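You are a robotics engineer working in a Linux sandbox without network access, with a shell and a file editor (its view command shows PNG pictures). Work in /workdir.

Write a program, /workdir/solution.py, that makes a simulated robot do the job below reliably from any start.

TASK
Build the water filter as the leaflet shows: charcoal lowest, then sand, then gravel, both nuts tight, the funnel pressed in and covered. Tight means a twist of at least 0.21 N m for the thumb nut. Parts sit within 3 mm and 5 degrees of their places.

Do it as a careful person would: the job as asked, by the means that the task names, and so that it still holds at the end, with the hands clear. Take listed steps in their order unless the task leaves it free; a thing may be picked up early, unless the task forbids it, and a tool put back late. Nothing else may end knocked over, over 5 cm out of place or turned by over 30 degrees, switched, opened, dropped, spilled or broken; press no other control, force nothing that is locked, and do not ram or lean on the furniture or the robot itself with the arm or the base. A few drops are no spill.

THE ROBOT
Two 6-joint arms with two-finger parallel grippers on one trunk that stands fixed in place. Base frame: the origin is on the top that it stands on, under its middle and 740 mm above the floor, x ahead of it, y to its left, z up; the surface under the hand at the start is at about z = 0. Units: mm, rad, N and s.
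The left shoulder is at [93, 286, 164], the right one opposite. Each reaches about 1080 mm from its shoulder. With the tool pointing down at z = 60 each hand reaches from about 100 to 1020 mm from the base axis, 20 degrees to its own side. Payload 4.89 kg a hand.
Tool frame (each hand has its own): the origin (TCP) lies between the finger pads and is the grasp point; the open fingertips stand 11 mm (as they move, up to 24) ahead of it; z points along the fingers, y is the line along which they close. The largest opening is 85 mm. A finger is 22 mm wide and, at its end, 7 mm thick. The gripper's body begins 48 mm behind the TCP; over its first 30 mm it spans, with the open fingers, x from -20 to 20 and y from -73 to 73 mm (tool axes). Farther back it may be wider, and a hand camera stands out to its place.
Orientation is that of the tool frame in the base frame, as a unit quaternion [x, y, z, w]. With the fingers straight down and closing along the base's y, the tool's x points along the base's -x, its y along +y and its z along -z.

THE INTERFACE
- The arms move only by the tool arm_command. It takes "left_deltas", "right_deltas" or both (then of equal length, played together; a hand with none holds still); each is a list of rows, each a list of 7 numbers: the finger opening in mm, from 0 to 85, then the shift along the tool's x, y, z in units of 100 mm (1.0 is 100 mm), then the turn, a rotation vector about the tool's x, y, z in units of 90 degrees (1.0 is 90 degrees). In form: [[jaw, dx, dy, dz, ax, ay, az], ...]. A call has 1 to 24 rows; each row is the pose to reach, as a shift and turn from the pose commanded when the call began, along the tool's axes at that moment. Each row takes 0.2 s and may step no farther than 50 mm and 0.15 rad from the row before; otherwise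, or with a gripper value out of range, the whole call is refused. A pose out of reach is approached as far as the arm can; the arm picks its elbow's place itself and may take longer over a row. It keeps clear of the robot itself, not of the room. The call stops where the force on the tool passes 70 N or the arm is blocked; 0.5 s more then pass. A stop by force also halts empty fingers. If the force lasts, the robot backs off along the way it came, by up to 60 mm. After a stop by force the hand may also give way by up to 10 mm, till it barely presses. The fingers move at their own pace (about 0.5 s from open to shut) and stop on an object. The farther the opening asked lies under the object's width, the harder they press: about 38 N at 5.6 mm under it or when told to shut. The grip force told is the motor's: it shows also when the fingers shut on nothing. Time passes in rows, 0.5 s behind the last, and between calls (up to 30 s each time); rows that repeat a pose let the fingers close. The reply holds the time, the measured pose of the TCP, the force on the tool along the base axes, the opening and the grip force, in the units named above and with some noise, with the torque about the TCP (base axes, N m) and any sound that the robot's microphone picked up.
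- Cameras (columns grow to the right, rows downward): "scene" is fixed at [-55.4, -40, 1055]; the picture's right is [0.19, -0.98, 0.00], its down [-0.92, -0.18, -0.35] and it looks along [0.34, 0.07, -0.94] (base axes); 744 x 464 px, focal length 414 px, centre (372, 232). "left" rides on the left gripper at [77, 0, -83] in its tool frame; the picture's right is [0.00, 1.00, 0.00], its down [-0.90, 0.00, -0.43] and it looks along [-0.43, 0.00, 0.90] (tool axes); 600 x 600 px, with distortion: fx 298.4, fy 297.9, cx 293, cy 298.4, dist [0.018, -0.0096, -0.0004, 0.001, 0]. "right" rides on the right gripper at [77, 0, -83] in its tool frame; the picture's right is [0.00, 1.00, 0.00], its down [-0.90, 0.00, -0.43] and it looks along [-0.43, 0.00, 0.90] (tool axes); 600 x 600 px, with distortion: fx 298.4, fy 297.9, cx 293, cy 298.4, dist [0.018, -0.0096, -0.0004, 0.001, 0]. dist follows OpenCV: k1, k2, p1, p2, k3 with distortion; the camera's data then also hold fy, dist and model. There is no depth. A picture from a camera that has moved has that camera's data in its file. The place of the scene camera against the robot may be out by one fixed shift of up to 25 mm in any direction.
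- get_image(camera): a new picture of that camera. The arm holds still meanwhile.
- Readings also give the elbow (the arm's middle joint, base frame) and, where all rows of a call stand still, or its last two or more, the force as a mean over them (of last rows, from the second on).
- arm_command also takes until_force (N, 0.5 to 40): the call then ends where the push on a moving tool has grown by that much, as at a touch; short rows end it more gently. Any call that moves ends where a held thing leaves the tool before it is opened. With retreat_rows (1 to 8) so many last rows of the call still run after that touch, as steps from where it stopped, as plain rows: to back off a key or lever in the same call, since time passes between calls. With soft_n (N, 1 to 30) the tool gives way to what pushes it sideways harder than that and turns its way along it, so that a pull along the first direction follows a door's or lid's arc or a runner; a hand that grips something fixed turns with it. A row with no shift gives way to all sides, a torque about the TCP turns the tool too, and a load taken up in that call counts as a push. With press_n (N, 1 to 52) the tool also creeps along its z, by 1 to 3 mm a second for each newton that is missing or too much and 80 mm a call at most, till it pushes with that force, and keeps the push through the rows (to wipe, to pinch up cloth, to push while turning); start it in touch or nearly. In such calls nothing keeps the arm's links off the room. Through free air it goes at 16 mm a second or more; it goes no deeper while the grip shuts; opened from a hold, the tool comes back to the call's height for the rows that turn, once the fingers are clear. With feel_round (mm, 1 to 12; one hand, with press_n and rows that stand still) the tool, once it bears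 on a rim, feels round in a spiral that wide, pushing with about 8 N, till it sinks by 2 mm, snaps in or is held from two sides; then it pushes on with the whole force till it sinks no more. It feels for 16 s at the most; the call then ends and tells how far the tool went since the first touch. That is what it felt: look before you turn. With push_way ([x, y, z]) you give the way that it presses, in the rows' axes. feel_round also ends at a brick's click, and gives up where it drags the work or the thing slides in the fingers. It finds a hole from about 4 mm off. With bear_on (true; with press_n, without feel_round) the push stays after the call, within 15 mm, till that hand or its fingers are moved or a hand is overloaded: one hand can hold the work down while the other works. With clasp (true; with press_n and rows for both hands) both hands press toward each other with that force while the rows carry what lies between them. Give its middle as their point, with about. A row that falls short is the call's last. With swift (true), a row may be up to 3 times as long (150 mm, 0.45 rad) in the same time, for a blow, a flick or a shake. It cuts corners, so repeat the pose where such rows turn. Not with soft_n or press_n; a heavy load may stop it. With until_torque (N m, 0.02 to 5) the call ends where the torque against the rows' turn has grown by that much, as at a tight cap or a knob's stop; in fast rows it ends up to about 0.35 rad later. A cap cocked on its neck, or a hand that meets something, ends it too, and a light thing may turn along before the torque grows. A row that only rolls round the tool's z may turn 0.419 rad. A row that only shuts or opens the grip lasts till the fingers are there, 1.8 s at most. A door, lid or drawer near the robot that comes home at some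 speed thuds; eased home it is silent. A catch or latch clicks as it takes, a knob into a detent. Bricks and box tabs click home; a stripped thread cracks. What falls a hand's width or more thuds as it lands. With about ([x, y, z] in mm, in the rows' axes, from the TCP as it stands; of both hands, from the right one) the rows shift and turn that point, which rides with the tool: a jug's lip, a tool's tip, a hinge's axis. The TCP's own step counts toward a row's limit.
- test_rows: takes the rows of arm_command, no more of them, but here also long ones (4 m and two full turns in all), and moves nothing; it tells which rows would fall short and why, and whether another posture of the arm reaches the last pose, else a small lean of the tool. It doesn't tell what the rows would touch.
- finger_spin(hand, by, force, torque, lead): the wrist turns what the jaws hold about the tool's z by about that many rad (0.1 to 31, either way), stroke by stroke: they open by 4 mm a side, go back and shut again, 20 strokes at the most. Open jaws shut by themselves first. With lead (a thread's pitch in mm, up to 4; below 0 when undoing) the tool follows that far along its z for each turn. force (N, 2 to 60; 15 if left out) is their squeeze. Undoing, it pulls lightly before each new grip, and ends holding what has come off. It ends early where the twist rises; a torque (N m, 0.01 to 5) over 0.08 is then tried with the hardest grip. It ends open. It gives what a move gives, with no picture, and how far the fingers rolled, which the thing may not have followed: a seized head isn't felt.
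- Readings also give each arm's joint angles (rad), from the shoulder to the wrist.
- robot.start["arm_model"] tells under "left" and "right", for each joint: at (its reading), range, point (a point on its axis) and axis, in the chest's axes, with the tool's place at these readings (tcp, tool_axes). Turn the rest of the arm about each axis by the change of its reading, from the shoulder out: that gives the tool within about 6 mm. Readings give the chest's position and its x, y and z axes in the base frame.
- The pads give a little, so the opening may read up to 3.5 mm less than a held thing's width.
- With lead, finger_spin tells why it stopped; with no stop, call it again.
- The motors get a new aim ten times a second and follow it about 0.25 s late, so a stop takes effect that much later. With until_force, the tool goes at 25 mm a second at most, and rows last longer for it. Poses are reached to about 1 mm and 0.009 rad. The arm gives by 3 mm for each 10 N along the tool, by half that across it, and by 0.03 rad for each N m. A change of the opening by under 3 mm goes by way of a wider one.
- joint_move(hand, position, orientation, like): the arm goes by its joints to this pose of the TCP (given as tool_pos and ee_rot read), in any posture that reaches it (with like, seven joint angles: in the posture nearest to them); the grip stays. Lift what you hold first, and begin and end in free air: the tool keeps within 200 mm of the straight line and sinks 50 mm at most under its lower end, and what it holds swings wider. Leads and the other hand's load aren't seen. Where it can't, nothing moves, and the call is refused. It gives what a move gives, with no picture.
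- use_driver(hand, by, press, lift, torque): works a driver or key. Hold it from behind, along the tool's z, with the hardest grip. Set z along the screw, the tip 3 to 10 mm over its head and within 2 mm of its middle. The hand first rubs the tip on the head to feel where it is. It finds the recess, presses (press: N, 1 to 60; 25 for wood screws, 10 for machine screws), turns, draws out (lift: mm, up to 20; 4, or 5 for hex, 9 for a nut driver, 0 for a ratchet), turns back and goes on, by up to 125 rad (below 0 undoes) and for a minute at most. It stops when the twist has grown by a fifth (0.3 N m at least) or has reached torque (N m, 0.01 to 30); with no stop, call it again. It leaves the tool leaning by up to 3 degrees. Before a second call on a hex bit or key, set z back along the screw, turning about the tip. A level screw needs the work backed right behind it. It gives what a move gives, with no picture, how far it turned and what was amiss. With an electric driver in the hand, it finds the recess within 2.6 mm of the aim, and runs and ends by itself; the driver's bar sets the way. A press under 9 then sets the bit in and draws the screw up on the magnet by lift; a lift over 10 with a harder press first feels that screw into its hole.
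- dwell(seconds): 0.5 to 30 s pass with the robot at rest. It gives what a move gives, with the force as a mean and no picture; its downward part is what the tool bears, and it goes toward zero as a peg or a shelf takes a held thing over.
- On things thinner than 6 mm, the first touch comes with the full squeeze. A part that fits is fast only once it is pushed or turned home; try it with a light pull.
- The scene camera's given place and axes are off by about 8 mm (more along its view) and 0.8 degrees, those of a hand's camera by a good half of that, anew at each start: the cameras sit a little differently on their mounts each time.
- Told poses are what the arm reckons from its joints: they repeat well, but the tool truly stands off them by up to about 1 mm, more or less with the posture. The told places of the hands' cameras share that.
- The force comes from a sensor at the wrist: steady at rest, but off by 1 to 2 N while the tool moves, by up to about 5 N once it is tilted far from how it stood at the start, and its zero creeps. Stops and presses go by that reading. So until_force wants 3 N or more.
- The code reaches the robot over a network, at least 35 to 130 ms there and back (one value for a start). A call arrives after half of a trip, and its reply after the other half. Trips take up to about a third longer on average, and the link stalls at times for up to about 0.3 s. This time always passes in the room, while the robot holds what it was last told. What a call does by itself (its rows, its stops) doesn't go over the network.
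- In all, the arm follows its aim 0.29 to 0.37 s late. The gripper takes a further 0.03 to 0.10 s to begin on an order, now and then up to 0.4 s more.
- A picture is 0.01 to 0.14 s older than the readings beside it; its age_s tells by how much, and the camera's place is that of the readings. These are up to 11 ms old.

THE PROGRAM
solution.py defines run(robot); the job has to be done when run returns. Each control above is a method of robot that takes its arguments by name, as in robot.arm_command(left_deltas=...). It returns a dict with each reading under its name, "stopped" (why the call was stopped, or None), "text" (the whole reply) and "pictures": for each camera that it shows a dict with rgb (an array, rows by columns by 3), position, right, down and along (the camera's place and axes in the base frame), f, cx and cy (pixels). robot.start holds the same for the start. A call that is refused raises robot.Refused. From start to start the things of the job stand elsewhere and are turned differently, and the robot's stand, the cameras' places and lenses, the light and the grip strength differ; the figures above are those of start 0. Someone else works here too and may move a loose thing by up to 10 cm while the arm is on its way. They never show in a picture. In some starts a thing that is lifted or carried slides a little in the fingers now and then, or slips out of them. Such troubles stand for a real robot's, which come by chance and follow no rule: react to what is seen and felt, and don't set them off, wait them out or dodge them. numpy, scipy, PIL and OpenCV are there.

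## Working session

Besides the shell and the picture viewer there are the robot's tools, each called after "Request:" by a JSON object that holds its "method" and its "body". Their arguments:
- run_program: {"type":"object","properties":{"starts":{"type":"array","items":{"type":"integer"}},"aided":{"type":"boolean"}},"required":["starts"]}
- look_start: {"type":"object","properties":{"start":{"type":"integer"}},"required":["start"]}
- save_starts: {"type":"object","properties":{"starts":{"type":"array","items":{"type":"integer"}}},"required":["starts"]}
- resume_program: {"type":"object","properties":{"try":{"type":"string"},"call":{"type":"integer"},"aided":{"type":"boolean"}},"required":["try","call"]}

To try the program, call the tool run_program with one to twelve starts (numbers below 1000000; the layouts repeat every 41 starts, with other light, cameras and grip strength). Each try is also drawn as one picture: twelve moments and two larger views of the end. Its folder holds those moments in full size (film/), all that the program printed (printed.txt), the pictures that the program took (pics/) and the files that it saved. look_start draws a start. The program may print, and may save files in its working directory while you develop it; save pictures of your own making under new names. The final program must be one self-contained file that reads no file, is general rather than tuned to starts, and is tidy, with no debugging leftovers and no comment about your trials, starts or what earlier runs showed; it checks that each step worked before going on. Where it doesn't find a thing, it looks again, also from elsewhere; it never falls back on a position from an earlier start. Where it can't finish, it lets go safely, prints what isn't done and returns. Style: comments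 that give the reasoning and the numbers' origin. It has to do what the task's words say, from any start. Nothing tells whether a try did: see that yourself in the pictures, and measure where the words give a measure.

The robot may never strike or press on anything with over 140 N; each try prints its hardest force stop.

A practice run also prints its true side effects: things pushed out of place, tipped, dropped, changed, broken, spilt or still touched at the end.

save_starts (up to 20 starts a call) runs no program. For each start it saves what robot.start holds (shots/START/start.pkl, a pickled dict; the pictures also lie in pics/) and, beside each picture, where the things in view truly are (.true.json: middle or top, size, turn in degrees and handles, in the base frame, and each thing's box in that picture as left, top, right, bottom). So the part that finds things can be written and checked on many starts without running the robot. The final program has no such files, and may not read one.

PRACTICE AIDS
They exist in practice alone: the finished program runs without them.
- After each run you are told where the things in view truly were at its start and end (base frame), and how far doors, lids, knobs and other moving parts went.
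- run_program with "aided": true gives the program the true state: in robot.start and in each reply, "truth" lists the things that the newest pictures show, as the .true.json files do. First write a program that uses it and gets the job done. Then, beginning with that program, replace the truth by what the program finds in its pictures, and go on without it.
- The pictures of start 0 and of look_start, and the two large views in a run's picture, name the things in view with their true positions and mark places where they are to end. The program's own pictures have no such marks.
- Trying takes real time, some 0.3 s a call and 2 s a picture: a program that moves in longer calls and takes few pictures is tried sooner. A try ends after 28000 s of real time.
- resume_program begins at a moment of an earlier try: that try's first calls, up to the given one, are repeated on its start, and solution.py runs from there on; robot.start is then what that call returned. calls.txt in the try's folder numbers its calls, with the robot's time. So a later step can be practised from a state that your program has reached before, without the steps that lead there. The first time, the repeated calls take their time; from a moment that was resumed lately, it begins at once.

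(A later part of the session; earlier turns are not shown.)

```bash
cd /workdir; cat src/40_robot.py src/45_hand.py
```

```text
# ---------------------------------------------------------------------------------------------
# The arms' geometry. Link lengths are those of robot.start["arm_model"]; the links' girths were
# taken from pictures. Joint angles are the six that move, in the order of the readings.
# ---------------------------------------------------------------------------------------------

UPPER_ARM, FOREARM, WRIST_LINK, HAND_LENGTH, SIDE_STEP = 425.0, 392.0, 100.0, 242.0, 134.0
PADDING = 25.0      # the forearm and wrist bear on things this far outside the girths that they show
MAST = np.array([[0, 0, 0, 0, 0, 50, 48.0], [-15, 0, 100, -166, 0, 800, 28.0]])


def capsule_distance(points, capsules):
    """From each point to the nearest of the capsules, given as rows of (end, end, radius)."""
    start, run = capsules[:, :3], capsules[:, 3:6] - capsules[:, :3]
    offset = points[:, None] - start
    along = np.clip((offset * run).sum(-1) / (run * run).sum(-1), 0, 1)
    return (norm(offset - along[..., None] * run) - capsules[:, 6]).min(1)


def beads(capsules):
    """Points along the capsules, 25 mm apart at most, and the radius at each."""
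    counts = (norm(capsules[:, 3:6] - capsules[:, :3]) // 25 + 2).astype(int)
    points = [np.linspace(c[:3], c[3:6], n) for c, n in zip(capsules, counts)]
    return np.concatenate(points), np.repeat(capsules[:, 6], counts)


class Linkage:
    """One arm. side is 1 for the left and -1 for the right: they mirror each other."""

    def __init__(self, model, chest, side):
        self.side = side
        self.base = np.add(chest, model['point'][0])
        self.limits = np.delete(model['range'], 2, 0)

    def _plane(self, swivel):
        """The level direction in which the arm reaches, and the one to which its hand is set off."""
        cos, sin = math.cos(swivel), math.sin(swivel)
        return np.array([cos, -self.side * sin, 0]), np.array([-sin, -self.side * cos, 0])

    def joints(self, tool):
        """The joint angles for a tool pose, or None where the arm can't take it with room to spare."""
        fingers = tool[:3, 2]
        wrist = tool[:3, 3] - HAND_LENGTH * fingers - self.base
        away = math.hypot(*wrist[:2])
        if away < SIDE_STEP + 20:
            return None
        swivel = -self.side * math.atan2(wrist[1], wrist[0]) - math.asin(SIDE_STEP / away)
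        ahead, inward = self._plane(swivel)
        link = unit(np.cross(inward, fingers)) * self.side
        out, up = (wrist - WRIST_LINK * link) @ np.array([ahead, UP]).T
        bend = (out ** 2 + up ** 2 - UPPER_ARM ** 2 - FOREARM ** 2) / (2 * UPPER_ARM * FOREARM)
        if not -0.96 < bend < 0.92:
            return None
        elbow = math.acos(bend)
        shoulder = math.atan2(out, up) - math.atan2(FOREARM * math.sin(elbow), UPPER_ARM + FOREARM * bend)
        nod = shoulder + elbow + math.pi / 2 - math.atan2(link @ ahead, link[2])
        wag = math.acos(np.clip(fingers @ inward, -1, 1))
        roll = self.side * math.atan2(np.cross(link, tool[:3, 0]) @ fingers, -link @ tool[:3, 0])
        angles = np.array([swivel, shoulder, elbow, nod, wag, roll])
        room = np.minimum(angles - self.limits[:, 0], self.limits[:, 1] - angles)
        # With the fingers along the shoulder's axis two joints line up, and the wrist would whirl.
        return angles if room.min() > 0.08 and math.sin(wag) > 0.35 else None

    def _chain(self, angles):
        swivel, shoulder, elbow, nod, wag, _ = angles
        ahead, inward = self._plane(swivel)
        upper, fore, link = (ahead * math.sin(a) + UP * math.cos(a) for a in
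                             (shoulder, shoulder + elbow, shoulder + elbow + math.pi / 2 - nod))
        fingers = np.cross(link, inward) * self.side * math.sin(wag) + inward * math.cos(wag)
        return inward, upper, fore, link, fingers

    def tool(self, angles):
        inward, upper, fore, link, fingers = self._chain(angles)
        place = (self.base + UPPER_ARM * upper + FOREARM * fore + SIDE_STEP * inward
                 + WRIST_LINK * link + HAND_LENGTH * fingers)
        axes = np.stack([-link, np.cross(fingers, -link), fingers], 1)
        return pose(place, axes) @ turn(0, 0, -self.side * angles[5])

    def capsules(self, angles):
        """Rows 0 to 3 are the base and upper arm, 4 and 5 the forearm, 6 and 7 the wrist."""
        inward, upper, fore, link, fingers = self._chain(angles)
        base, elbow = self.base, self.base + UPPER_ARM * upper
        end = elbow + FOREARM * fore
        knuckle = end + SIDE_STEP * inward
        wrist = knuckle + WRIST_LINK * link
        return np.array([np.r_[a, b, r] for a, b, r in (
            (base - 160 * UP, base + 20 * UP, 62),
            (base + 38 * inward, base + 158 * inward, 60),
            (base + 138 * inward, elbow + 138 * inward, 50),
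            (elbow + 27 * inward, elbow + 147 * inward, 55),
            (elbow + 7 * inward, end + 7 * inward, 40),
            (end - 13 * inward, knuckle, 40),
            (knuckle - 10 * link, wrist + 10 * link, 40),
            (wrist - 20 * fingers, wrist + 100 * fingers, 40))])


# ---------------------------------------------------------------------------------------------
# One hand: its moves, its grip and its camera.
# ---------------------------------------------------------------------------------------------

BACK_OFF = 45.0


class Setback(Exception):
    """A step went amiss in a way that a fresh look and another try may mend."""


class Lost(Exception):
    """A part is nowhere in sight, from any place."""


def line(start, end, step=45.0):
    """Poses along the straight way, a row apart: a row may be 50 mm and 0.15 rad long."""
    move = inverse(start) @ end
    move = np.append(move[:3, 3], rotvec(move))
    count = max(1, math.ceil(norm(move[:3]) / step), math.ceil(norm(move[3:]) / 0.14))
    return list(start @ twists(np.linspace(0 * move, move, count + 1)[1:]))


class Hand:
    """'aim' is the commanded pose, from which rows count; 'load' is what the jaws hold, as a
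    thing in the tool's frame."""

    def __init__(self, robot, name, side):
        self.robot, self.name, self.side = robot, name, side
        self.reply = robot.start
        model = robot.start['arm_model'][name]
        self.linkage = Linkage(model, robot.start['chest position'], side)
        axes = Rotation.from_matrix(np.transpose(model['tool_axes']))
        self.aim = pose(self.read('tool_pos'), axes.as_matrix())
        self.lens = Lens(robot.start['pictures'][name], self.aim)
        self.jaw, self.load, self.held_width = 85.0, None, 0.0

    def read(self, what):
        return np.float64(self.reply[f'{self.name}_{what}'])

    @property
    def opening(self):
        return round(self.held_width if self.load else self.jaw)

    def resync(self):
        """Takes the aim from the readings. The arm sags by a few mrad, which would add up if it
        were taken over each time, so the aim keeps its orientation unless that is plainly off."""
        measured = pose(self.read('tool_pos'), Rotation.from_quat(self.read('ee_rot')).as_matrix())
        if norm(rotvec(inverse(self.aim) @ measured)) < 0.015:
            measured[:3, :3] = self.aim[:3, :3]
        self.aim = measured

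    def check_load(self):
        if self.load and ('left the tool' in self.reply['text'] or self.read('width') < self.held_width - 5):
            self.open(self.held_width + 8)
            raise Setback('it left the fingers')

    def rows(self, poses):
        rows, last = [], np.zeros(3)
        for step in inverse(self.aim) @ np.array(poses):
            # Past half a turn the rotation vector goes on growing rather than flip to the short way.
            short = rotvec(step)
            last = min(short, short - 2 * math.pi * unit(short), key=lambda v: norm(v - last))
            rows.append([self.jaw, *(step[:3, 3] / 100).tolist(), *(last / (math.pi / 2)).tolist()])
        return {f'{self.name}_deltas': rows}

    def reaches(self, poses):
        """Whether the robot itself finds a way through these poses in reach."""
        samples = poses[::-math.ceil(len(poses) / 24)][::-1]
        return 'fall short' not in self.robot.test_rows(**self.rows(samples))['text']

    def send(self, poses, **options):
        """One call. Returns whether it was stopped, which only a call that feels its way may be."""
        self.reply = self.robot.arm_command(**self.rows(poses), **options)
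        self.aim = poses[-1]
        stopped = self.reply['stopped'] or 'out of reach' in self.reply['text'] and 'out of reach'
        if stopped:
            self.resync()
        self.check_load()
        if stopped and (not options or 'blocked' in stopped or 'out of reach' in stopped):
            raise Setback(stopped)
        return bool(stopped)

    def play(self, poses, **options):
        """Runs through poses that lie a row apart. Returns whether a touch ended it."""
        while poses:
            # A row's turn counts from the call's start, so a call keeps short of half a turn.
            turns = [norm(rotvec(inverse(self.aim) @ p)) for p in poses[:24]]
            count = next((k for k, angle in enumerate(turns) if angle > 2.4), len(turns))
            if self.send(poses[:count], **options):
                return True
            poses = poses[count:]
        return False

    def move(self, *goals, step=45.0):
        corners = (self.aim, *goals)
        self.play([p for a, b in zip(corners, goals) for p in line(a, b, step)])

    def probe(self, goal, step=5.0, force=4):
        """Moves till the goal or a touch, and tells which. The arm stops 0.25 s late and gives
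        3 mm for 10 N, so rows of 5 mm meet a thing with some 20 N more, and rows of 1.5 mm with 6."""
        return self.play(line(self.aim, goal, step), until_force=force)

    def over(self, height):
        return shift(0, 0, height) @ self.aim

    def press(self, force, **options):
        """Pushes down, then eases off by as much as the arm gave (0.35 mm a newton). Returns
        whether the push ended by itself."""
        down = -self.aim[2, :3]
        ended = self.send([self.aim] * 8, press_n=force, push_way=down.tolist(), **options)
        self.move(self.over(0.35 * max(self.read('wrist_force')[2] - 1, 0)))
        self.settle()
        return ended

    def screw(self, torque, pitch):
        """Turns what is between the jaws for up to a minute. Returns whether it came tight."""
        self.load = None
        self.reply = self.robot.finger_spin(hand=self.name, by=31, force=15, torque=torque, lead=pitch)
        self.jaw = float(self.read('width'))
        self.resync()
        return 'rose to the torque' in self.reply['text']

    def shut(self, width):
        """Grips a thing of this width with the full force, which takes 5.6 mm under the width and
        up to 3.5 for the pads. Returns whether such a thing is there."""
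        self.jaw = width - 10.0
        self.send([self.aim])
        self.held_width = float(self.read('width'))
        return abs(self.held_width - width) < 3

    def open(self, opening):
        self.jaw, self.load = float(min(opening, 85)), None
        self.send([self.aim])

    def let_go(self, opening):
        """Opens, and draws the fingers back by a little more than the pads' length."""
        self.open(opening)
        self.move(self.aim @ shift(0, 0, -BACK_OFF), step=12)

    def settle(self):
        self.reply = self.robot.dwell(seconds=0.6)
        self.resync()
        self.check_load()

    def look(self):
        self.settle()
        picture = self.robot.get_image(camera=self.name)['pictures'][self.name]
        return View(self.lens, picture, self.read('width'))
```

```bash
cd /workdir; cat src/50_room.py
```

```text
# ---------------------------------------------------------------------------------------------
# The parts in the leaflet's order, and the table with all that stands on it.
# ---------------------------------------------------------------------------------------------

SPINS = tuple(np.arange(24) * 15 * DEG)


@dataclass(frozen=True)
class Hold:
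    """A place by which a part can be held: round unless it allows only some spins of the hand."""
    width: float
    height: float   # of that place in the part
    depth: float    # how far past it the fingertips go
    along: float = 0.0
    spins: tuple = SPINS

    def grip(self, spin, lean):
        """A tool pose in the part's frame; with no lean the fingers point down the part's axis."""
        return downward(self.along, 0, self.height, spin, lean) @ shift(0, 0, self.depth - tip_reach(self.width))


@dataclass(eq=False)
class Part:
    name: str
    shape: Shape
    hue: int
    seat: tuple         # x and z of its foot in the stand's frame
    entry: float        # how far over its place of rest it first meets the filter
    holds: tuple        # best first
    tilts: tuple        # the tilts, in degrees, at which it can lie other than upright
    releases: tuple     # the tilts at which it may be let go on the table, best first
    thread: float = 0   # how far over its seat it comes to rest, to be screwed down from there

    def seats(self, height=0.0):
        """Its seat in the stand's frame, at each turn that it may have there."""
        x, z = self.seat
        return [shift(x, 0, z + height) @ turn(0, 0, a) for a in (SPINS[::12] if self.shape.period else SPINS)]


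def plate_holds(boss, height):
    """A plate's round boss leaves the hand free to turn clear of the rods. Its edges, near either
    end, serve to turn it over."""
    return boss, *(Hold(54, height, 8, along, SPINS[::12]) for along in (-45, 45))


# The seats follow from the parts' heights, stacked on the sole and on the rods' shoulders. Grips
# go as deep as the part or the 37 mm pads allow.
CUP_KIND = dict(shape=CUP, entry=6, holds=(Hold(54, 39, 13),), tilts=(90, 180), releases=(0, 20, 90, 180))
CARTRIDGE_KIND = dict(shape=CARTRIDGE, entry=7, holds=(Hold(52, 23, 13),), tilts=(90, 180), releases=(0, 20, 90, 180))
SLEEVE_KIND = dict(shape=SLEEVE, entry=135, holds=tuple(Hold(20, z, 13) for z in (92, 60, 28)), tilts=(90,),
                   releases=(0, 90))
NUT_KIND = dict(shape=NUT, entry=11, holds=(Hold(30, 10, 6),), tilts=(90, 180), releases=(0, 90, 180), thread=7.5)
PARTS = (
    Part('cup', hue=GREY, seat=(0, 12), **CUP_KIND),
    Part('spout plate', SPOUT_PLATE, GREY, (0, 71), 143, plate_holds(Hold(24, 20.5, 3.2), 13), (180,), (0, 30, 45, 60, 180)),
    Part('charcoal', hue=GREY, seat=(0, 88), **CARTRIDGE_KIND),
    Part('sand', hue=YELLOW, seat=(0, 124), **CARTRIDGE_KIND),
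    Part('gravel', hue=GREY, seat=(0, 160), **CARTRIDGE_KIND),
    Part('first sleeve', hue=GREY, seat=(ROD_X, 88), **SLEEVE_KIND),
    Part('second sleeve', hue=GREY, seat=(-ROD_X, 88), **SLEEVE_KIND),
    Part('top plate', TOP_PLATE, BLUE, (0, 196.5), 26.5, plate_holds(Hold(32, 14, 5.3), 4), (180,), (0, 30, 45, 60, 180)),
    Part('first nut', hue=YELLOW, seat=(ROD_X, 204.5), **NUT_KIND),
    Part('second nut', hue=YELLOW, seat=(-ROD_X, 204.5), **NUT_KIND),
    Part('funnel', FUNNEL, RED, (0, 205.8), 9, (Hold(58, 41, 13),), (62, 90, 180), (0, 62, 90, 180)),
    Part('lid', LID, GREY, (0, 250.5), 7.5, (Hold(16, 19, 7.5), Hold(59, 9, 8)), (145, 180), (0, 20, 40, 145, 180)),
)
NAMED = {part.name: part for part in PARTS}


@lru_cache(None)
def filter_shape(count):
    """The stand with so many parts built in, and those of its edges that mostly show from above."""
    members = [(STAND, 0, 0), *((part.shape, *part.seat) for part in PARTS[:count])]
    solids = STAND.solids + [Shifted(solid, (x, 0, z)) for shape, x, z in members[1:] for solid in shape.solids]
    edges = np.concatenate([shape.edges + np.outer((1, 0, 0, 0), (x, 0, z)) for shape, x, z in members])
    hidden = np.mean([Shape(solids).hides(edges[:, 0], eye) for eye in circle(9, 18)[::2, 0] * 25], 0)
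    flanks = [shape.flanks + (x, 0, 0, z, 0, 0) for shape, x, z in members]
    return Shape(solids, [edges[hidden < 0.6]], flanks, period=math.pi)


TABLE_TOP = (-20, -560), (660, 640)     # the part of it between the robot and the wall
ALL_ROUND = (-130, -800), (700, 680)    # with the rest, to which a part may roll
TALL = 290.0                            # over the leaflet, the tallest thing on the table
WALL_X = 715.0
BELIEVED, SURE = 0.36, 0.47             # a part's fit scores 0.5 to 0.85, that to clutter under 0.35


class Relief:
    """How high unknown things may stand over each place: up to the lowest point through which some
    picture shows the table's wood. What no picture clears counts as tall."""
    LOW, HIGH, CELL = (-120, -720), (760, 760), 10

    def __init__(self, views=(), known=()):
        self.places = grid(self.LOW, self.HIGH, self.CELL)
        self.size = np.subtract(self.HIGH, self.LOW) // self.CELL + 1
        heights = np.full(len(self.places), TALL)
        for view in views:
            wood = cv2.erode((view.hues[WOOD] & view.clear).astype(np.uint8), np.ones((3, 3), np.uint8))
            for z in np.arange(0, TALL, 15):
                heights[(heights > z) & (wood[view.cells(view.pixels(self.places + z * UP))] > 0)] = z
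        modelled = np.zeros(self.size, bool)
        for thing in known:
            modelled[self.cells(thing.skin)] = True
        heights = heights.reshape(self.size) * ~ndimage.binary_dilation(modelled, iterations=2)
        self.heights = ndimage.maximum_filter(heights, 3)

    def cells(self, points):
        index = np.round((points[:, :2] - self.LOW) / self.CELL).astype(int)
        return tuple(np.clip(index, 0, self.size - 1).T)

    def depth(self, points):
        """How deep under it each point lies."""
        return self.heights[self.cells(points)] - points[:, 2]

    def free_places(self, things):
        """Places on bare table, each with its distance from the nearest thing."""
        taken = self.heights > 0
        for thing in things:
            taken[self.cells(thing.skin)] = True
        return self.places, self.CELL * ndimage.distance_transform_edt(~taken).ravel()


class Table:
    """What the pictures have shown. 'loose' gives the thing for each part whose place is known,
    'seated' lists the parts that are built in, 'letdowns' what proved other than it looked."""

    def __init__(self):
        self.stand, self.loose, self.taken_from, self.seated = None, {}, {}, []
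        self.relief, self.first_views, self.letdowns = Relief(), (), []

    def build_in(self, part):
        self.seated.append(part)
        self.stand = Thing(filter_shape(len(self.seated)), self.stand.pose)

    def things(self, but=None):
        loose = [thing for part, thing in self.loose.items() if part is not but]
        return [self.stand, *loose] if self.stand else loose

    def height_in_seat(self, part):
        """How far over its seat a loose part is, or infinity if it isn't in line with the seat."""
        off = inverse(self.stand.pose @ part.seats()[0]) @ self.loose[part].pose
        askew = abs(wrap(heading(off), math.pi)) if part.shape.period else 0
        return off[2, 3] if norm(off[:2, 3]) < 3.5 and max(askew, self.loose[part].tilt) < 5 * DEG else math.inf

    def find_stand(self, views):
        shape = filter_shape(len(self.seated))
        found = search(shape, GREY, resting(shape), grid((40, -300), (540, 300), 7), views, tries=3)
        if not found or found[0].score < 0.8 * BELIEVED:
            raise Setback('the stand is not to be seen')
        # The stand looks the same from both ends; it keeps the end from which its seats count.
        flipped = self.stand and found[0].pose[:3, 0] @ self.stand.pose[:3, 0] < 0
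        self.stand = Thing(shape, found[0].pose @ turn(0, 0, math.pi if flipped else 0))

    def calibrate(self, views):
        """Sets the cameras' mounts right by the stand and the cartridges, which are plain to see."""
        self.find_stand(views)
        marks = [(self.stand, GREY)]
        for hue, count in ((YELLOW, 1), (GREY, 2)):
            found = search(CARTRIDGE, hue, resting(CARTRIDGE), grid(*TABLE_TOP, 7), views, [self.stand],
                           tries=2 * count + 1)
            marks += [(Thing(CARTRIDGE, shift(*thing.middle[:2], 0)), hue) for thing in found[:count]]
        self.stand = calibrate(calibrate(marks, views), views)[0][0]

    def sight_stand(self, views, others=()):
        """Puts the stand where these views show it. Returns it as seen: afloat by the cameras' own
        errors in height and tilt, so that those drop out against a part in the same picture."""
        def fitted(guess):
            return fit(guess, views, (4, 4, 1, 0.004, 0.004, 0.03), others, (5, 3, 2, 1.5))

        shape, seen = self.stand.shape, fitted(self.stand)
        if seen.score < 0.6:
            # It is loose, and a part that feels for its way in can drag it by some 10 mm.
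            nudged = fitted(locate(shape, [self.stand.pose], views, (5, 5, 0, 0, 0, 0.07), others))
            seen = max(seen, nudged, key=lambda thing: thing.score)
        if seen.score < BELIEVED:
            self.find_stand(views)
            seen = fitted(self.stand)
        if seen.score < 0.8 * BELIEVED:
            raise Setback('the stand does not look as it should')
        self.stand = Thing(shape, shift(*seen.middle[:2], 0) @ turn(0, 0, heading(seen.pose)), seen.score)
        return seen

    def take_stock(self, views):
        """Confirms what is known, and searches for the rest."""
        if not self.first_views:
            self.calibrate(views)
            self.first_views = views
        self.sight_stand(views)
        for part, thing in list(self.loose.items()):
            seen = settled(part.shape, part.hue, [thing.pose], views, self.things(part))
            if seen.score > max(0.75 * thing.score, 0.8 * BELIEVED):
                self.loose[part] = seen
            else:
                self.take(part)
        # Coloured parts come first, then the grey ones from the most to the least distinct.
        for name in ('sand', 'top plate', 'funnel', 'first nut', 'charcoal', 'spout plate', 'first sleeve',
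                     'lid', 'cup'):
            kind = NAMED[name]
            missing = [part for part in PARTS if (part.shape, part.hue) == (kind.shape, kind.hue)
                       and part not in self.loose and part not in self.seated]
            if missing:
                found = self.search_for(missing[0], len(missing), views)
                if name == 'charcoal':
                    found.sort(key=lambda thing: filling_brightness(thing, views))
                    if len(found) == 1 and filling_brightness(found[0], views) > -0.9:
                        missing.reverse()
                self.loose.update(zip(missing, found))
        self.relief = Relief(views, self.things())

    def search_for(self, part, count, views):
        """The likeliest things of the part's kind."""
        shape, found = part.shape, []
        things = self.things() + [Thing(other.shape, self.stand.pose @ other.seats()[0]) for other in self.seated
                                  if other.shape is shape]
        lost = part in self.taken_from

        def note(thing, pictures, least, discount=0.0):
            # A part that has fallen shows its edges less well, but it stands out from the table.
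            thing.score += 0.2 * standing_out(thing, part.hue, pictures) if lost else 0
            if thing.score > least:
                found.append(thing)
            thing.score -= discount + 0.15 * sum(
                norm(thing.middle - other.middle) < 0.4 * shape.reach and abs(thing.tilt - other.tilt) < 0.7
                for other in self.letdowns if other.shape is shape)

        def hunt(tilts, area, levels, pictures, least, discount=0.0):
            for tilt in tilts:
                for thing in search(shape, part.hue, resting(shape, tilt), grid(*area, 7, levels), pictures, things,
                                    2 * count + 3):
                    note(thing, pictures, least, discount)

        def enough(least):
            return sum(thing.score > least for thing in distinct(found, things)) >= count

        # The parts holder is 5 mm thick, and its rails for the plates stand higher.
        levels = (0, 12) if shape.period else (2,)
        if not lost:
            # Clutter passes for a lying part more easily than for an upright one.
            hunt([0], TABLE_TOP, levels, views, BELIEVED)
            if not enough(SURE):
                hunt(part.tilts, TABLE_TOP, levels, views, SURE)
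            return distinct(found, things)[:count]
        # A part that got away may be back in its place, or on the way into its seat, or else it
        # lies where the pictures have changed. Failing that, it is in the stand, or was overlooked.
        note(settled(shape, part.hue, [self.taken_from[part]], views, things), views, BELIEVED)
        way_in = np.array([self.stand.pose @ part.seats(height)[0]
                           for height in np.arange(0, part.thread + part.entry + 1, 2)])
        way_in = way_in[np.argsort(-rough_scores(shape, way_in, views))[:4]]
        note(settled(shape, part.hue, way_in, views, things), views, BELIEVED)
        news = [view.since(first, things) for view in views for first in self.first_views
                if view.lens is first.lens and np.allclose(view.tool, first.tool, 0, (0.05, 0.05, 0.05, 3))]
        hunt((0, *part.tilts), ALL_ROUND, levels, news, BELIEVED)
        if not enough(SURE):
            middle = self.stand.middle[:2]
            hunt((0, *part.tilts), (middle - 80, middle + 80), (12, 88, part.seat[1]), views, SURE, 0.1)
        if not enough(BELIEVED):
            hunt((0, *part.tilts), TABLE_TOP, levels, views, SURE, 0.1)
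        return [Thing(shape, thing.pose, max(thing.score - 0.2, 0)) for thing in distinct(found, things)[:count]]

    def take(self, part):
        self.taken_from[part] = self.loose.pop(part).pose

    def doubt(self, part):
        """Drops a sighting that the hand could not bear out, so that others come before it."""
        self.letdowns.append(self.loose[part])
        self.take(part)


def filling_brightness(cartridge, views):
    """A cartridge's top against its white nipple: charcoal gives about -1.3 and gravel -0.5."""
    top, nipple = (apply(cartridge.pose, circle(r, z)[:, 0]) for r, z in ((20, 36), (9.3, 43)))
    return np.median([np.log(view.colours(top).mean() / view.colours(nipple).mean())
                      for view in views if view.shows(top).all()] or [0])
```

```bash
cd /workdir; head -c 29000 src/60_job.py
```

```text
# ---------------------------------------------------------------------------------------------
# The job. One hand works at a time while the other arm is swung back out of its way.
# ---------------------------------------------------------------------------------------------

# Where the left hand takes its pictures, as x, y and yaw; the right hand mirrors them. The first
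# six show nearly all of the table from three or more sides, the others its ends and corners.
VIEWPOINTS = (((290, 300, -150), (290, 300, -90), (360, 160, -60), (430, 230, -30), (290, 230, 90),
               (290, 300, 120)),
              ((330, 520, 140), (420, 520, 60), (480, 400, 0), (480, 60, 0), (300, 120, -120),
               (330, 60, -170)))
PARKED = np.array([-2.6, -0.25, 1.45, 1.2, math.pi / 2, 0.0])
HOVER = 90.0        # this far behind a grip, the part is in the middle of the hand's picture
ROOM = 1.5          # the least gap that counts as clear of a thing whose shape is known
PITCH = 1.25        # of the rods' M8 thread
TORQUE = 0.3        # the task's 0.21 N m, with a margin for the wrist sensor's errors
TRIES = 12


@dataclass
class Grip:
    hand: Hand
    width: float
    opening: int        # on the way to it
    pose: np.ndarray    # of the tool in the part's frame


def fouls(part, tool, opening):
    """Whether the hand, at this pose in the part's frame, would pass through the part."""
    return Thing(gripper(opening), tool).distance(part.shape.skin).min() < 0


def floor_gap(tool, opening):
    return apply(tool, gripper(opening).skin)[:, 2].min()


def best_release(part, held, width):
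    """The best tilt at which a part can be let go on the table at the origin, and the tool's pose
    for that. held is the part's pose in the tool's frame. It may fall the last 6 mm."""
    closing = unit(held[1, :3] * (1, 1, 0))
    for tilt in part.releases:
        attitudes = (turn(*closing * tilt * DEG), turn(*closing * -tilt * DEG))
        tool = min((grounded(part.shape, a) @ a @ inverse(held) for a in attitudes), key=lambda t: t[2, 2])
        lift = max(ROOM - floor_gap(tool, round(width)), 0)
        if tool[2, 2] < -0.15 and lift < 6:
            return tilt, shift(0, 0, lift) @ tool
    return None, None


class Job:
    def __init__(self, robot):
        self.robot = robot
        self.hands = (Hand(robot, 'left', 1), Hand(robot, 'right', -1))
        self.hand = self.hands[0]
        self.table = Table()
        self.in_doubt = True        # whether things may be other than the last survey showed
        self.fastened, self.failed_grips = set(), []

    # ----- Room to move -----

    def gap(self, hand, tool, opening, things, load=None, margin=0):
        """The least room that the arm, the hand and its load have at this pose, beyond a margin
        round the things."""
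        angles = hand.linkage.joints(tool)
        if angles is None:
            return -math.inf
        links = hand.linkage.capsules(angles)
        parked = next(h for h in self.hands if h is not hand).linkage.capsules(PARKED)
        bodies = [Thing(gripper(opening), tool)] + ([Thing(load.shape, tool @ load.pose)] if load else [])
        skin = np.concatenate([body.skin for body in bodies])
        (wrist, wrist_girth), (arm, arm_girth) = beads(links[5:]), beads(links[2:])
        # The robot blocks a move that comes within some 40 mm of its arms' capsules.
        gaps = [capsule_distance(skin[::3], np.vstack([links[:4], parked])).min() - 42,
                (capsule_distance(wrist, links[:3]) - wrist_girth).min() - 42,
                (capsule_distance(arm, parked) - arm_girth).min() - 42,
                capsule_distance(skin[::3], MAST).min() - 5,
                (capsule_distance(arm, MAST) - arm_girth).min() - PADDING,
                WALL_X - max(skin[:, 0].max(), (arm[:, 0] + arm_girth).max() + PADDING),
                (arm[:, 2] - arm_girth).min() - PADDING,
                # The table's height is known far better than any thing's place.
                4 * bodies[0].skin[:, 2].min()]
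        for thing in things:
            for body in bodies:
                near = thing.skin[norm(thing.skin - body.middle) < body.shape.reach + 20]
                if len(near):
                    gaps.append(body.distance(near).min() - margin)
            if capsule_distance(thing.middle[None], links[4:7])[0] < thing.shape.reach + 2 * PADDING:
                gaps.append(capsule_distance(thing.skin[::4], links[4:7]).min() - PADDING - margin)
        return min(gaps)

    def intrusion(self, hand, tool, opening, load=None):
        """How deep the points of the hand, its load and the forearm lie under the relief."""
        points, girth = beads(hand.linkage.capsules(hand.linkage.joints(tool))[4:7])
        rims = [points + (girth[:, None] + PADDING) * way for way in (*np.eye(3)[:2], *-np.eye(3))]
        skins = [gripper(opening).skin] + ([load.skin] if load else [])
        return self.table.relief.depth(np.concatenate([apply(tool, np.concatenate(skins)), *rims]))

    def risk(self, hand, tool, opening):
        """About 1 with the fingertips among low clutter, 20 with the wrist 10 mm into the leaflet."""
        return 4 * np.maximum(self.intrusion(hand, tool, opening), 0).mean()

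    def climb(self, tool, level, opening):
        """Where the tool rises to be at a level: straight above, or else farther in or out if the
        arm can't reach so high or would meet itself. None if there is no such place."""
        hand = self.hand
        lifted = shift(0, 0, max(level - tool[2, 3], 0)) @ tool
        outward = unit((tool[:3, 3] - hand.linkage.base) * (1, 1, 0))
        for push in sorted(range(-240, 241, 30), key=abs):
            way = line(tool, pose(outward * push) @ lifted)[::-1]
            # A grip beside the arm's base may use up 8 mm of the margin that the arm has otherwise.
            if all(self.gap(hand, p, opening, self.table.things() if push else (), hand.load, 8) > -8 for p in way):
                if not push or max(self.risk(hand, p, opening) for p in way) < self.risk(hand, way[-1], opening) + 1:
                    return way[0]
        return None

    def routes(self, start, goal, opening):
        """The ways up, across by the joints and down again that clear all things, the lowest first."""
        hand, things = self.hand, self.table.things()

        def clear(tool):
            return (self.gap(hand, tool, opening, things, hand.load, margin=15) > 0
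                    and self.intrusion(hand, tool, opening, hand.load).max() < -15)

        for level in np.arange(min(start[2, 3], goal[2, 3]), 640, 30):
            ends = [self.climb(end, level, opening) for end in (start, goal)]
            if any(end is None for end in ends):
                continue
            first, last = map(hand.linkage.joints, ends)
            rough = np.array([hand.linkage.tool(q)[:3, 3] for q in np.linspace(first, last, 9)])
            turned = np.abs(last - first)[[0, 3, 4, 5]].max() + norm(rotvec(inverse(ends[0]) @ ends[1]))
            count = math.ceil(max(8 * norm(np.diff(rough, axis=0)).max() / 22, turned / 0.13, 1))
            sweep = [hand.linkage.tool(q) for q in np.linspace(first, last, 2 * math.ceil(count / 2) + 1)]
            if all(map(clear, sweep)):
                # The arm lags and would cut the corners, so they are held for two rows.
                yield [*[ends[0]] * 2, *sweep[2::2], ends[1], goal]

    def way_to(self, goal, opening):
        """The first way that the robot can follow, direct or by way of the open middle, or None."""
        start, middle = self.hand.aim, downward(350, self.hand.side * 200, 420)
        detours = (a + b for a, b in zip(self.routes(start, middle, opening), self.routes(middle, goal, opening)))
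        return next(filter(self.hand.reaches, itertools.chain(self.routes(start, goal, opening), detours)), None)

    def travel(self, goal, opening=None):
        """Takes the hand to the goal. An empty one opens as told once it is clear of things."""
        hand = self.hand
        width = opening or hand.opening
        way = self.way_to(goal, width)
        if not way:
            raise Setback('there is no free way')
        if width != hand.opening:
            hand.move(way.pop(0))
            hand.jaw = float(width)
        if self.intrusion(hand, goal, width, hand.load).max() < 0:
            hand.move(*way)
            return
        hand.move(*way[:-1])
        if hand.probe(goal):
            raise Setback('the hand met something on its way down')

    def park(self):
        self.travel(self.hand.linkage.tool(PARKED))

    def work_with(self, hand):
        if hand is not self.hand:
            self.park()
            self.hand = hand

    def begin(self):
        """The hands start close over the leaflet: up first, then each to its own side."""
        for hand in self.hands:
            top = hand.over(400 - hand.aim[2, 3])
            hand.move(top, top, downward(450, hand.side * 450, 400))
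        self.hand = self.hands[1]
        self.work_with(self.hands[0])

    # ----- Looking -----

    def survey(self, part):
        """Takes stock of the table, and from further places if the part does not turn up."""
        views = []
        for viewpoints in VIEWPOINTS * 2:
            views = views if viewpoints is VIEWPOINTS[1] else []
            self.table.relief = Relief()
            for hand in sorted(self.hands, key=lambda h: h is not self.hand):
                self.work_with(hand)
                for x, y, yaw in viewpoints:
                    self.travel(downward(x, hand.side * y, 330, hand.side * yaw * DEG, -0.25), 85)
                    views.append(hand.look())
            self.table.take_stock(list(views))
            if part in self.table.loose:
                self.in_doubt = False
                return
        raise Lost(f'the {part.name} is not to be seen')

    def sight_loose(self, part):
        """Looks at a loose part from close by. One picture tells little of its height and tilt, so
        those stay as the survey found them. Returns whether it lies about as it was thought to."""
        table = self.table
        before = table.loose[part]
        yaw = 0.04 if part.shape.period or math.sin(before.tilt) > 0.01 else 0
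        views = [self.hand.look()]
        seen = right_way_round(locate(part.shape, [before.pose], views, (4, 4, 0, 0, 0, yaw), table.things(part)), views)
        if seen.score < max(0.6 * before.score, 0.8 * BELIEVED):
            table.doubt(part)
            raise Setback('it is not where it was')
        table.loose[part] = Thing(seen.shape, seen.pose, before.score)
        return norm(seen.middle - before.middle) < 6 and seen.pose[:3, 2] @ before.pose[:3, 2] > 0

    def sight_load(self, part):
        """Sees the held part and the stand in one picture. Returns the stand as seen."""
        hand = self.hand
        view = hand.look()
        # Between the pads a part can only move in their plane, or turn about its round boss.
        pinch = view.tool @ shift(0, 0, tip_reach(hand.held_width) - 8)
        spin = 0.1 if part.shape.period else 0
        # How deep it sits is known from the grip, and only a long part shows a small tilt.
        tilt = 0.015 if part.shape.reach > 50 else 0
        seen = locate(part.shape, [view.tool @ hand.load.pose], [view], (2.5, 1, 0, 0, tilt, spin), frame=pinch)
        # That it has slid in the fingers is believed only where it fits plainly better.
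        slid = locate(part.shape, [seen.pose], [view], (4, 1, 4, 0, 0.04, spin), frame=pinch)
        if slid.score > seen.score + 0.08:
            seen = slid
        if seen.score < 0.8 * BELIEVED:
            raise Setback('it does not lie in the fingers as it should')
        hand.load = Thing(part.shape, inverse(view.tool) @ seen.pose, seen.score)
        return self.table.sight_stand([view], [seen])

    # ----- Taking a part and putting it by -----

    @staticmethod
    def clear_height(part):
        """How far over its place of rest the part is well clear of the rods and of the filter."""
        return max(ROD_TOP - part.seat[1] - part.thread, part.entry) + 28

    def best_seat(self, hand, part, held, width):
        """The room that the hand has at the best of the part's places of rest, and that place.
        held is the part's pose in the tool's frame. All of the filter stands upright, so the way
        down is nowhere narrower than at its end."""
        if part.thread and angle_between(held[:3, 2], -UP) > 2.5 * DEG:
            return 0, None      # The wrist can only screw it down about the tool's own axis.
        things, opening = self.table.things(part), round(width + 8)
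        options = []
        for seat in part.seats(part.thread):
            tool = self.table.stand.pose @ seat @ inverse(held)
            stops = tool, tool @ shift(0, 0, -BACK_OFF), shift(0, 0, self.clear_height(part)) @ tool
            gap = self.least_gap(hand, stops, opening, things)
            if gap > ROOM and tool[2, 2] < -0.4:
                roll = abs(hand.linkage.joints(tool)[5])
                options.append((min(gap, 12) - 0.3 * roll - self.risk(hand, tool, opening) / 2, gap, seat))
        return max(options, key=lambda option: option[0])[1:] if options else (0, None)

    def least_gap(self, hand, tools, opening, things, load=None):
        least = math.inf
        for tool in tools:
            least = min(least, self.gap(hand, tool, opening, things, load))
            if least < ROOM:
                break
        return least

    def grips(self, part, holds, leans):
        """The grips that the loose part's own shape and the ground under it allow."""
        thing = self.table.loose[part]
        ground = max(thing.skin[:, 2].min(), 0) if part.shape.period == 0 else 0
        for hold, lean in itertools.product(holds, leans):
            # A part that lies may roll, and its place is less sure.
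            opening = round(min(hold.width + (14 if thing.tilt < 35 * DEG else 24), 85))
            for spin in hold.spins:
                tool = thing.pose @ hold.grip(spin, lean * DEG)
                lift = max(ground + 1.2 - floor_gap(tool, round(hold.width)), 0)
                grip = inverse(thing.pose) @ shift(0, 0, lift) @ tool
                if tool[2, 2] < -0.4 and lift < 10 and not fouls(part, grip, opening):
                    for hand in self.hands:
                        yield Grip(hand, hold.width, opening, grip), (hand, hold, lean, spin * part.shape.period)

    def prospect(self, part, grip):
        """What a grip is worth for what comes after it: the most if the part can go straight to
        its seat, less if it must be put by first, and the least if that only moves it elsewhere."""
        gap = self.best_seat(grip.hand, part, inverse(grip.pose), grip.width)[0]
        if gap:
            return 6 + 2 * min(gap, 10)
        tilt = best_release(part, inverse(grip.pose), grip.width)[0]
        if tilt is None:
            return -math.inf
        return -6 * part.releases.index(tilt) - 20 * (tilt > max(self.table.loose[part].tilt / DEG - 20, 0))

    def plan_grip(self, part):
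        """The best grip for a loose part. One along its axis will mostly do; leaning ones reach a
        part that is hemmed in, and turn over one that has fallen."""
        thing, things = self.table.loose[part], self.table.things(part)
        options, prospects = [], {}
        for holds, leans in ((part.holds[:1], [0]), (part.holds, [*range(-135, 136, 15)])):
            for grip, kind in self.grips(part, holds, leans):
                hand, tool = grip.hand, thing.pose @ grip.pose
                gap = self.least_gap(hand, [tool @ shift(0, 0, -back) for back in (0, HOVER / 2, HOVER)],
                                     grip.opening, things)
                if gap < ROOM:
                    continue
                if kind not in prospects:
                    prospects[kind] = self.prospect(part, grip)
                risk = self.risk(hand, tool, grip.opening)
                if risk > 18:
                    continue
                risk += 8 * sum(np.allclose(tool, failed, 0, (0.4, 0.4, 0.4, 10)) for failed in self.failed_grips)
                # Other things being equal: the hand at work, joints at ease, and little lean.
                _, _, elbow, _, _, roll = hand.linkage.joints(tool)
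                ease = (2 * (hand is self.hand) - 0.3 * abs(roll) - 10 * max(1.2 - elbow, 0)
                        - 4 * tool[2, 2] - 7 * angle_between(grip.pose[:3, 2], -UP))
                if prospects[kind] > -math.inf:
                    options.append((prospects[kind] + min(gap, 12) - risk + ease,
                                    prospects[kind] > 0 and risk < 2, grip))
            _, good, grip = max(options, key=lambda option: option[0], default=(0, False, None))
            if good:
                break
        if grip is None:
            self.table.doubt(part)
            raise Setback('no hand can grip it where it lies')
        return grip

    def grasp(self, part):
        table = self.table
        for _ in range(3):
            grip = self.plan_grip(part)
            self.work_with(grip.hand)
            self.travel(table.loose[part].pose @ grip.pose @ shift(0, 0, -HOVER), grip.opening)
            if self.sight_loose(part):
                break
        else:
            raise Setback('it does not stay in one place')
        hand, tool = self.hand, table.loose[part].pose @ grip.pose
        # A boss is so low that the fingertips feel for the face under it.
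        boss = fouls(part, grip.pose @ shift(0, 0, 4), grip.opening)
        hand.move(tool @ shift(0, 0, 15 - HOVER))
        if hand.probe(tool @ shift(0, 0, -6)) or hand.probe(tool @ shift(0, 0, 5 * boss), 1.0):
            # They come forward as they shut.
            hand.move(hand.aim @ shift(0, 0, tip_reach(grip.opening) - tip_reach(grip.width) - 0.5))
        short = -(inverse(tool) @ hand.aim)[2, 3]
        if short > 7 or not hand.shut(grip.width):
            hand.let_go(grip.opening)
            self.failed_grips.append(tool)
            table.doubt(part)
            raise Setback('the fingers did not get hold of it')
        table.take(part)
        hand.load = Thing(part.shape, shift(0, 0, 0 if boss else short) @ inverse(grip.pose))

    def lift(self):
        """35 mm take a sleeve off its peg; no part weighs half of 10 N."""
        hand = self.hand
        if hand.probe(hand.over(35), force=10):
            hand.let_go(hand.held_width + 8)
            raise Setback('it does not come free')

    def set_down(self, part):
        """Puts the held part on a free place in easy reach of both hands, upright if the grip allows."""
        hand, table = self.hand, self.table
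        tilt, release = best_release(part, hand.load.pose, hand.held_width)
        if release is None:
            attitude = downward(0, 0, 0) @ hand.load.pose
            release = grounded(part.shape, attitude) @ downward(0, 0, 0)
        opening, things = round(min(hand.held_width + 14, 85)), table.things()
        places, room = table.relief.free_places(things)
        worth = np.minimum(room - part.shape.reach, 45) - 0.1 * norm(places - (330, 0, 0))
        for place in places[np.argsort(-worth)[:900:10]]:
            options = []
            for spin in SPINS:
                tool = pose(place) @ turn(0, 0, spin) @ release
                stops = tool, shift(0, 0, 50) @ tool, tool @ shift(0, 0, -BACK_OFF)
                gap = self.least_gap(hand, stops, opening, things, hand.load)
                if gap > 2 * ROOM and self.risk(hand, tool, opening) < 2:
                    options.append((min(gap, 15) - self.risk(hand, tool, opening), tool))
            _, tool = max(options, key=lambda option: option[0], default=(0, None))
            if options and self.way_to(shift(0, 0, 50) @ tool, hand.opening):
                self.travel(shift(0, 0, 50) @ tool)
                where = tool @ hand.load.pose
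                self.put_down(50)
                lowest = apply(where, part.shape.skin)[:, 2].min()
                table.loose[part] = Thing(part.shape, shift(0, 0, -lowest) @ where, SURE)
                if tilt != 0:
                    table.take(part)
                return
        raise Setback('there is no free place to put it')

    def put_down(self, height):
        """Lowers the load till it rests, about this far down, and lets go."""
        hand = self.hand
        if not hand.probe(hand.over(10 - height)):
            hand.probe(hand.over(-20), 1.5)
        hand.let_go(hand.held_width + 14)

    # ----- Building it in -----

    def insert(self, part):
        """Lowers the held part to its place of rest. Returns False if the grip won't do for that."""
        hand, table, clear = self.hand, self.table, self.clear_height(part)

        def over(height):
            return stand.pose @ shift(0, 0, height) @ seat @ inverse(hand.load.pose)

        # On the way the stand may be moved, or the part turn in the fingers: then plan anew.
        for _ in range(4):
            stand, seat = table.stand, self.best_seat(hand, part, hand.load.pose, hand.held_width)[1]
            if seat is None:
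                return False
            self.travel(over(clear))
            stand = self.sight_load(part)
            if (np.allclose(over(clear), hand.aim, 0, (0.04, 0.04, 0.04, 8))
                    and self.gap(hand, over(0), hand.opening + 8, table.things()) > ROOM):
                break
        else:
            return False
        hand.move(over(clear - 10))
        if hand.probe(over(part.entry + 8)):
            raise Setback('it met something over its seat')
        for spiral in (4, 6, 8):
            stand = self.sight_load(part)
            hand.move(over(part.entry + 4), step=5)
            if self.lower(part, stand.pose @ seat, spiral):
                return True
            hand.move(hand.over(over(part.entry + 8)[2, 3] - hand.aim[2, 3]), step=10)
        raise Setback('it will not go into its seat')

    def lower(self, part, rest, spiral):
        """Straight down, feeling round for the way in wherever it sticks. Returns whether it is home."""
        hand = self.hand

        def height():
            return (inverse(rest) @ hand.aim @ hand.load.pose)[2, 3]

        for _ in range(4):
            # Slowly where it meets the filter and where it comes home; on the rods it may rub.
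            for level, step, force in ((part.entry - 6, 1.5, 4), (9, 5, 12), (-10, 1.5, 5)):
                if level < height() - 1 and hand.probe(hand.over(level - height()), step, force):
                    break
            else:
                raise Setback('nothing bears it in its seat')
            # A plain push comes first: to feel round where it is already in would drag the stand.
            stuck = height()
            if stuck > 2:
                hand.press(8)
            if height() < min(0.45 * part.entry, 5):
                return True
            if height() > stuck - 4 and hand.press(8, feel_round=spiral) and height() < min(part.entry - 2, 6):
                return True
            if height() > stuck - 2:
                break
        return False

    def tighten(self, part):
        """A call screws the nut down by 4 mm at most; the fingertips keep that far over the plate."""
        hand = self.hand
        for _ in range(5):
            room = hand.aim[2, 3] - tip_reach(hand.held_width) - part.seat[1]
            if room < 5 and not hand.load:
                hand.move(hand.over(5 - room))
            if hand.screw(TORQUE, PITCH):
                return
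        raise Setback('it does not come tight')

    def press_in(self):
        """Presses the funnel home, tries it with a light pull, and presses once more."""
        hand = self.hand
        for force in (18, 28):
            hand.press(force)
            holds = hand.probe(hand.over(5), 0.6)
            hand.press(force)
            if holds:
                return
        raise Setback('it does not stay in')

    def inspect(self, part):
        """Checks by a picture that a part which was let go sits in its seat."""
        table, view = self.table, self.hand.look()
        place = table.sight_stand([view], [Thing(part.shape, table.stand.pose @ part.seats()[0])]).pose
        expected = Thing(part.shape, place @ part.seats()[0])
        seen = fit(expected, [view], (2, 2, 3, 0.04, 0.04, 0), table.things(), (6, 3, 2, 1.5))
        if seen.score < 0.8 * BELIEVED or norm(seen.middle - expected.middle) > 4 or seen.tilt > 5 * DEG:
            raise Setback('it does not sit right')

    def advance(self, part):
        """Takes the part a step toward its seat. Returns whether it is built in."""
        height = self.table.height_in_seat(part)
        to_fasten = part.thread or part.shape is FUNNEL
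        if abs(height) < 3 and (part in self.fastened or not to_fasten):
            self.table.take(part)
            return True
        self.grasp(part)
        if not -3 < height < part.thread + 3:
            self.fastened.discard(part)
            self.lift()
            if not self.insert(part):
                self.set_down(part)
                return False
        if part.thread:
            self.tighten(part)
        elif to_fasten:
            self.press_in()
        self.fastened.add(part)
        self.hand.let_go(max(self.hand.jaw, self.hand.held_width + 8))
        self.inspect(part)
        return True

    def install(self, part):
        for _ in range(TRIES):
            try:
                if self.hand.load:
                    self.set_down(part)
                if self.in_doubt or part not in self.table.loose:
                    self.survey(part)
                if self.advance(part):
                    self.table.build_in(part)
                    return True
            except (Setback, self.robot.Refused) as setback:
                print(f'{part.name}: {setback}')
                self.in_doubt = True
            except Lost as loss:
                print(loss)
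                break
        return False

    def finish(self):
        """Lets go of what is still held, where it comes to rest, and takes the hand away."""
        if self.hand.load:
            self.put_down(self.hand.aim[2, 3])
        self.park()


def run(robot):
    job = Job(robot)
    try:
        job.begin()
        for part in PARTS:
            if not job.install(part):
                break
        job.finish()
    except (Setback, robot.Refused) as setback:
        print(f'The arms stay where they are: {setback}')
    left = [part.name for part in PARTS if part not in job.table.seated]
    print(f'Not done: {", ".join(left)}' if left else 'The filter is built.')
```

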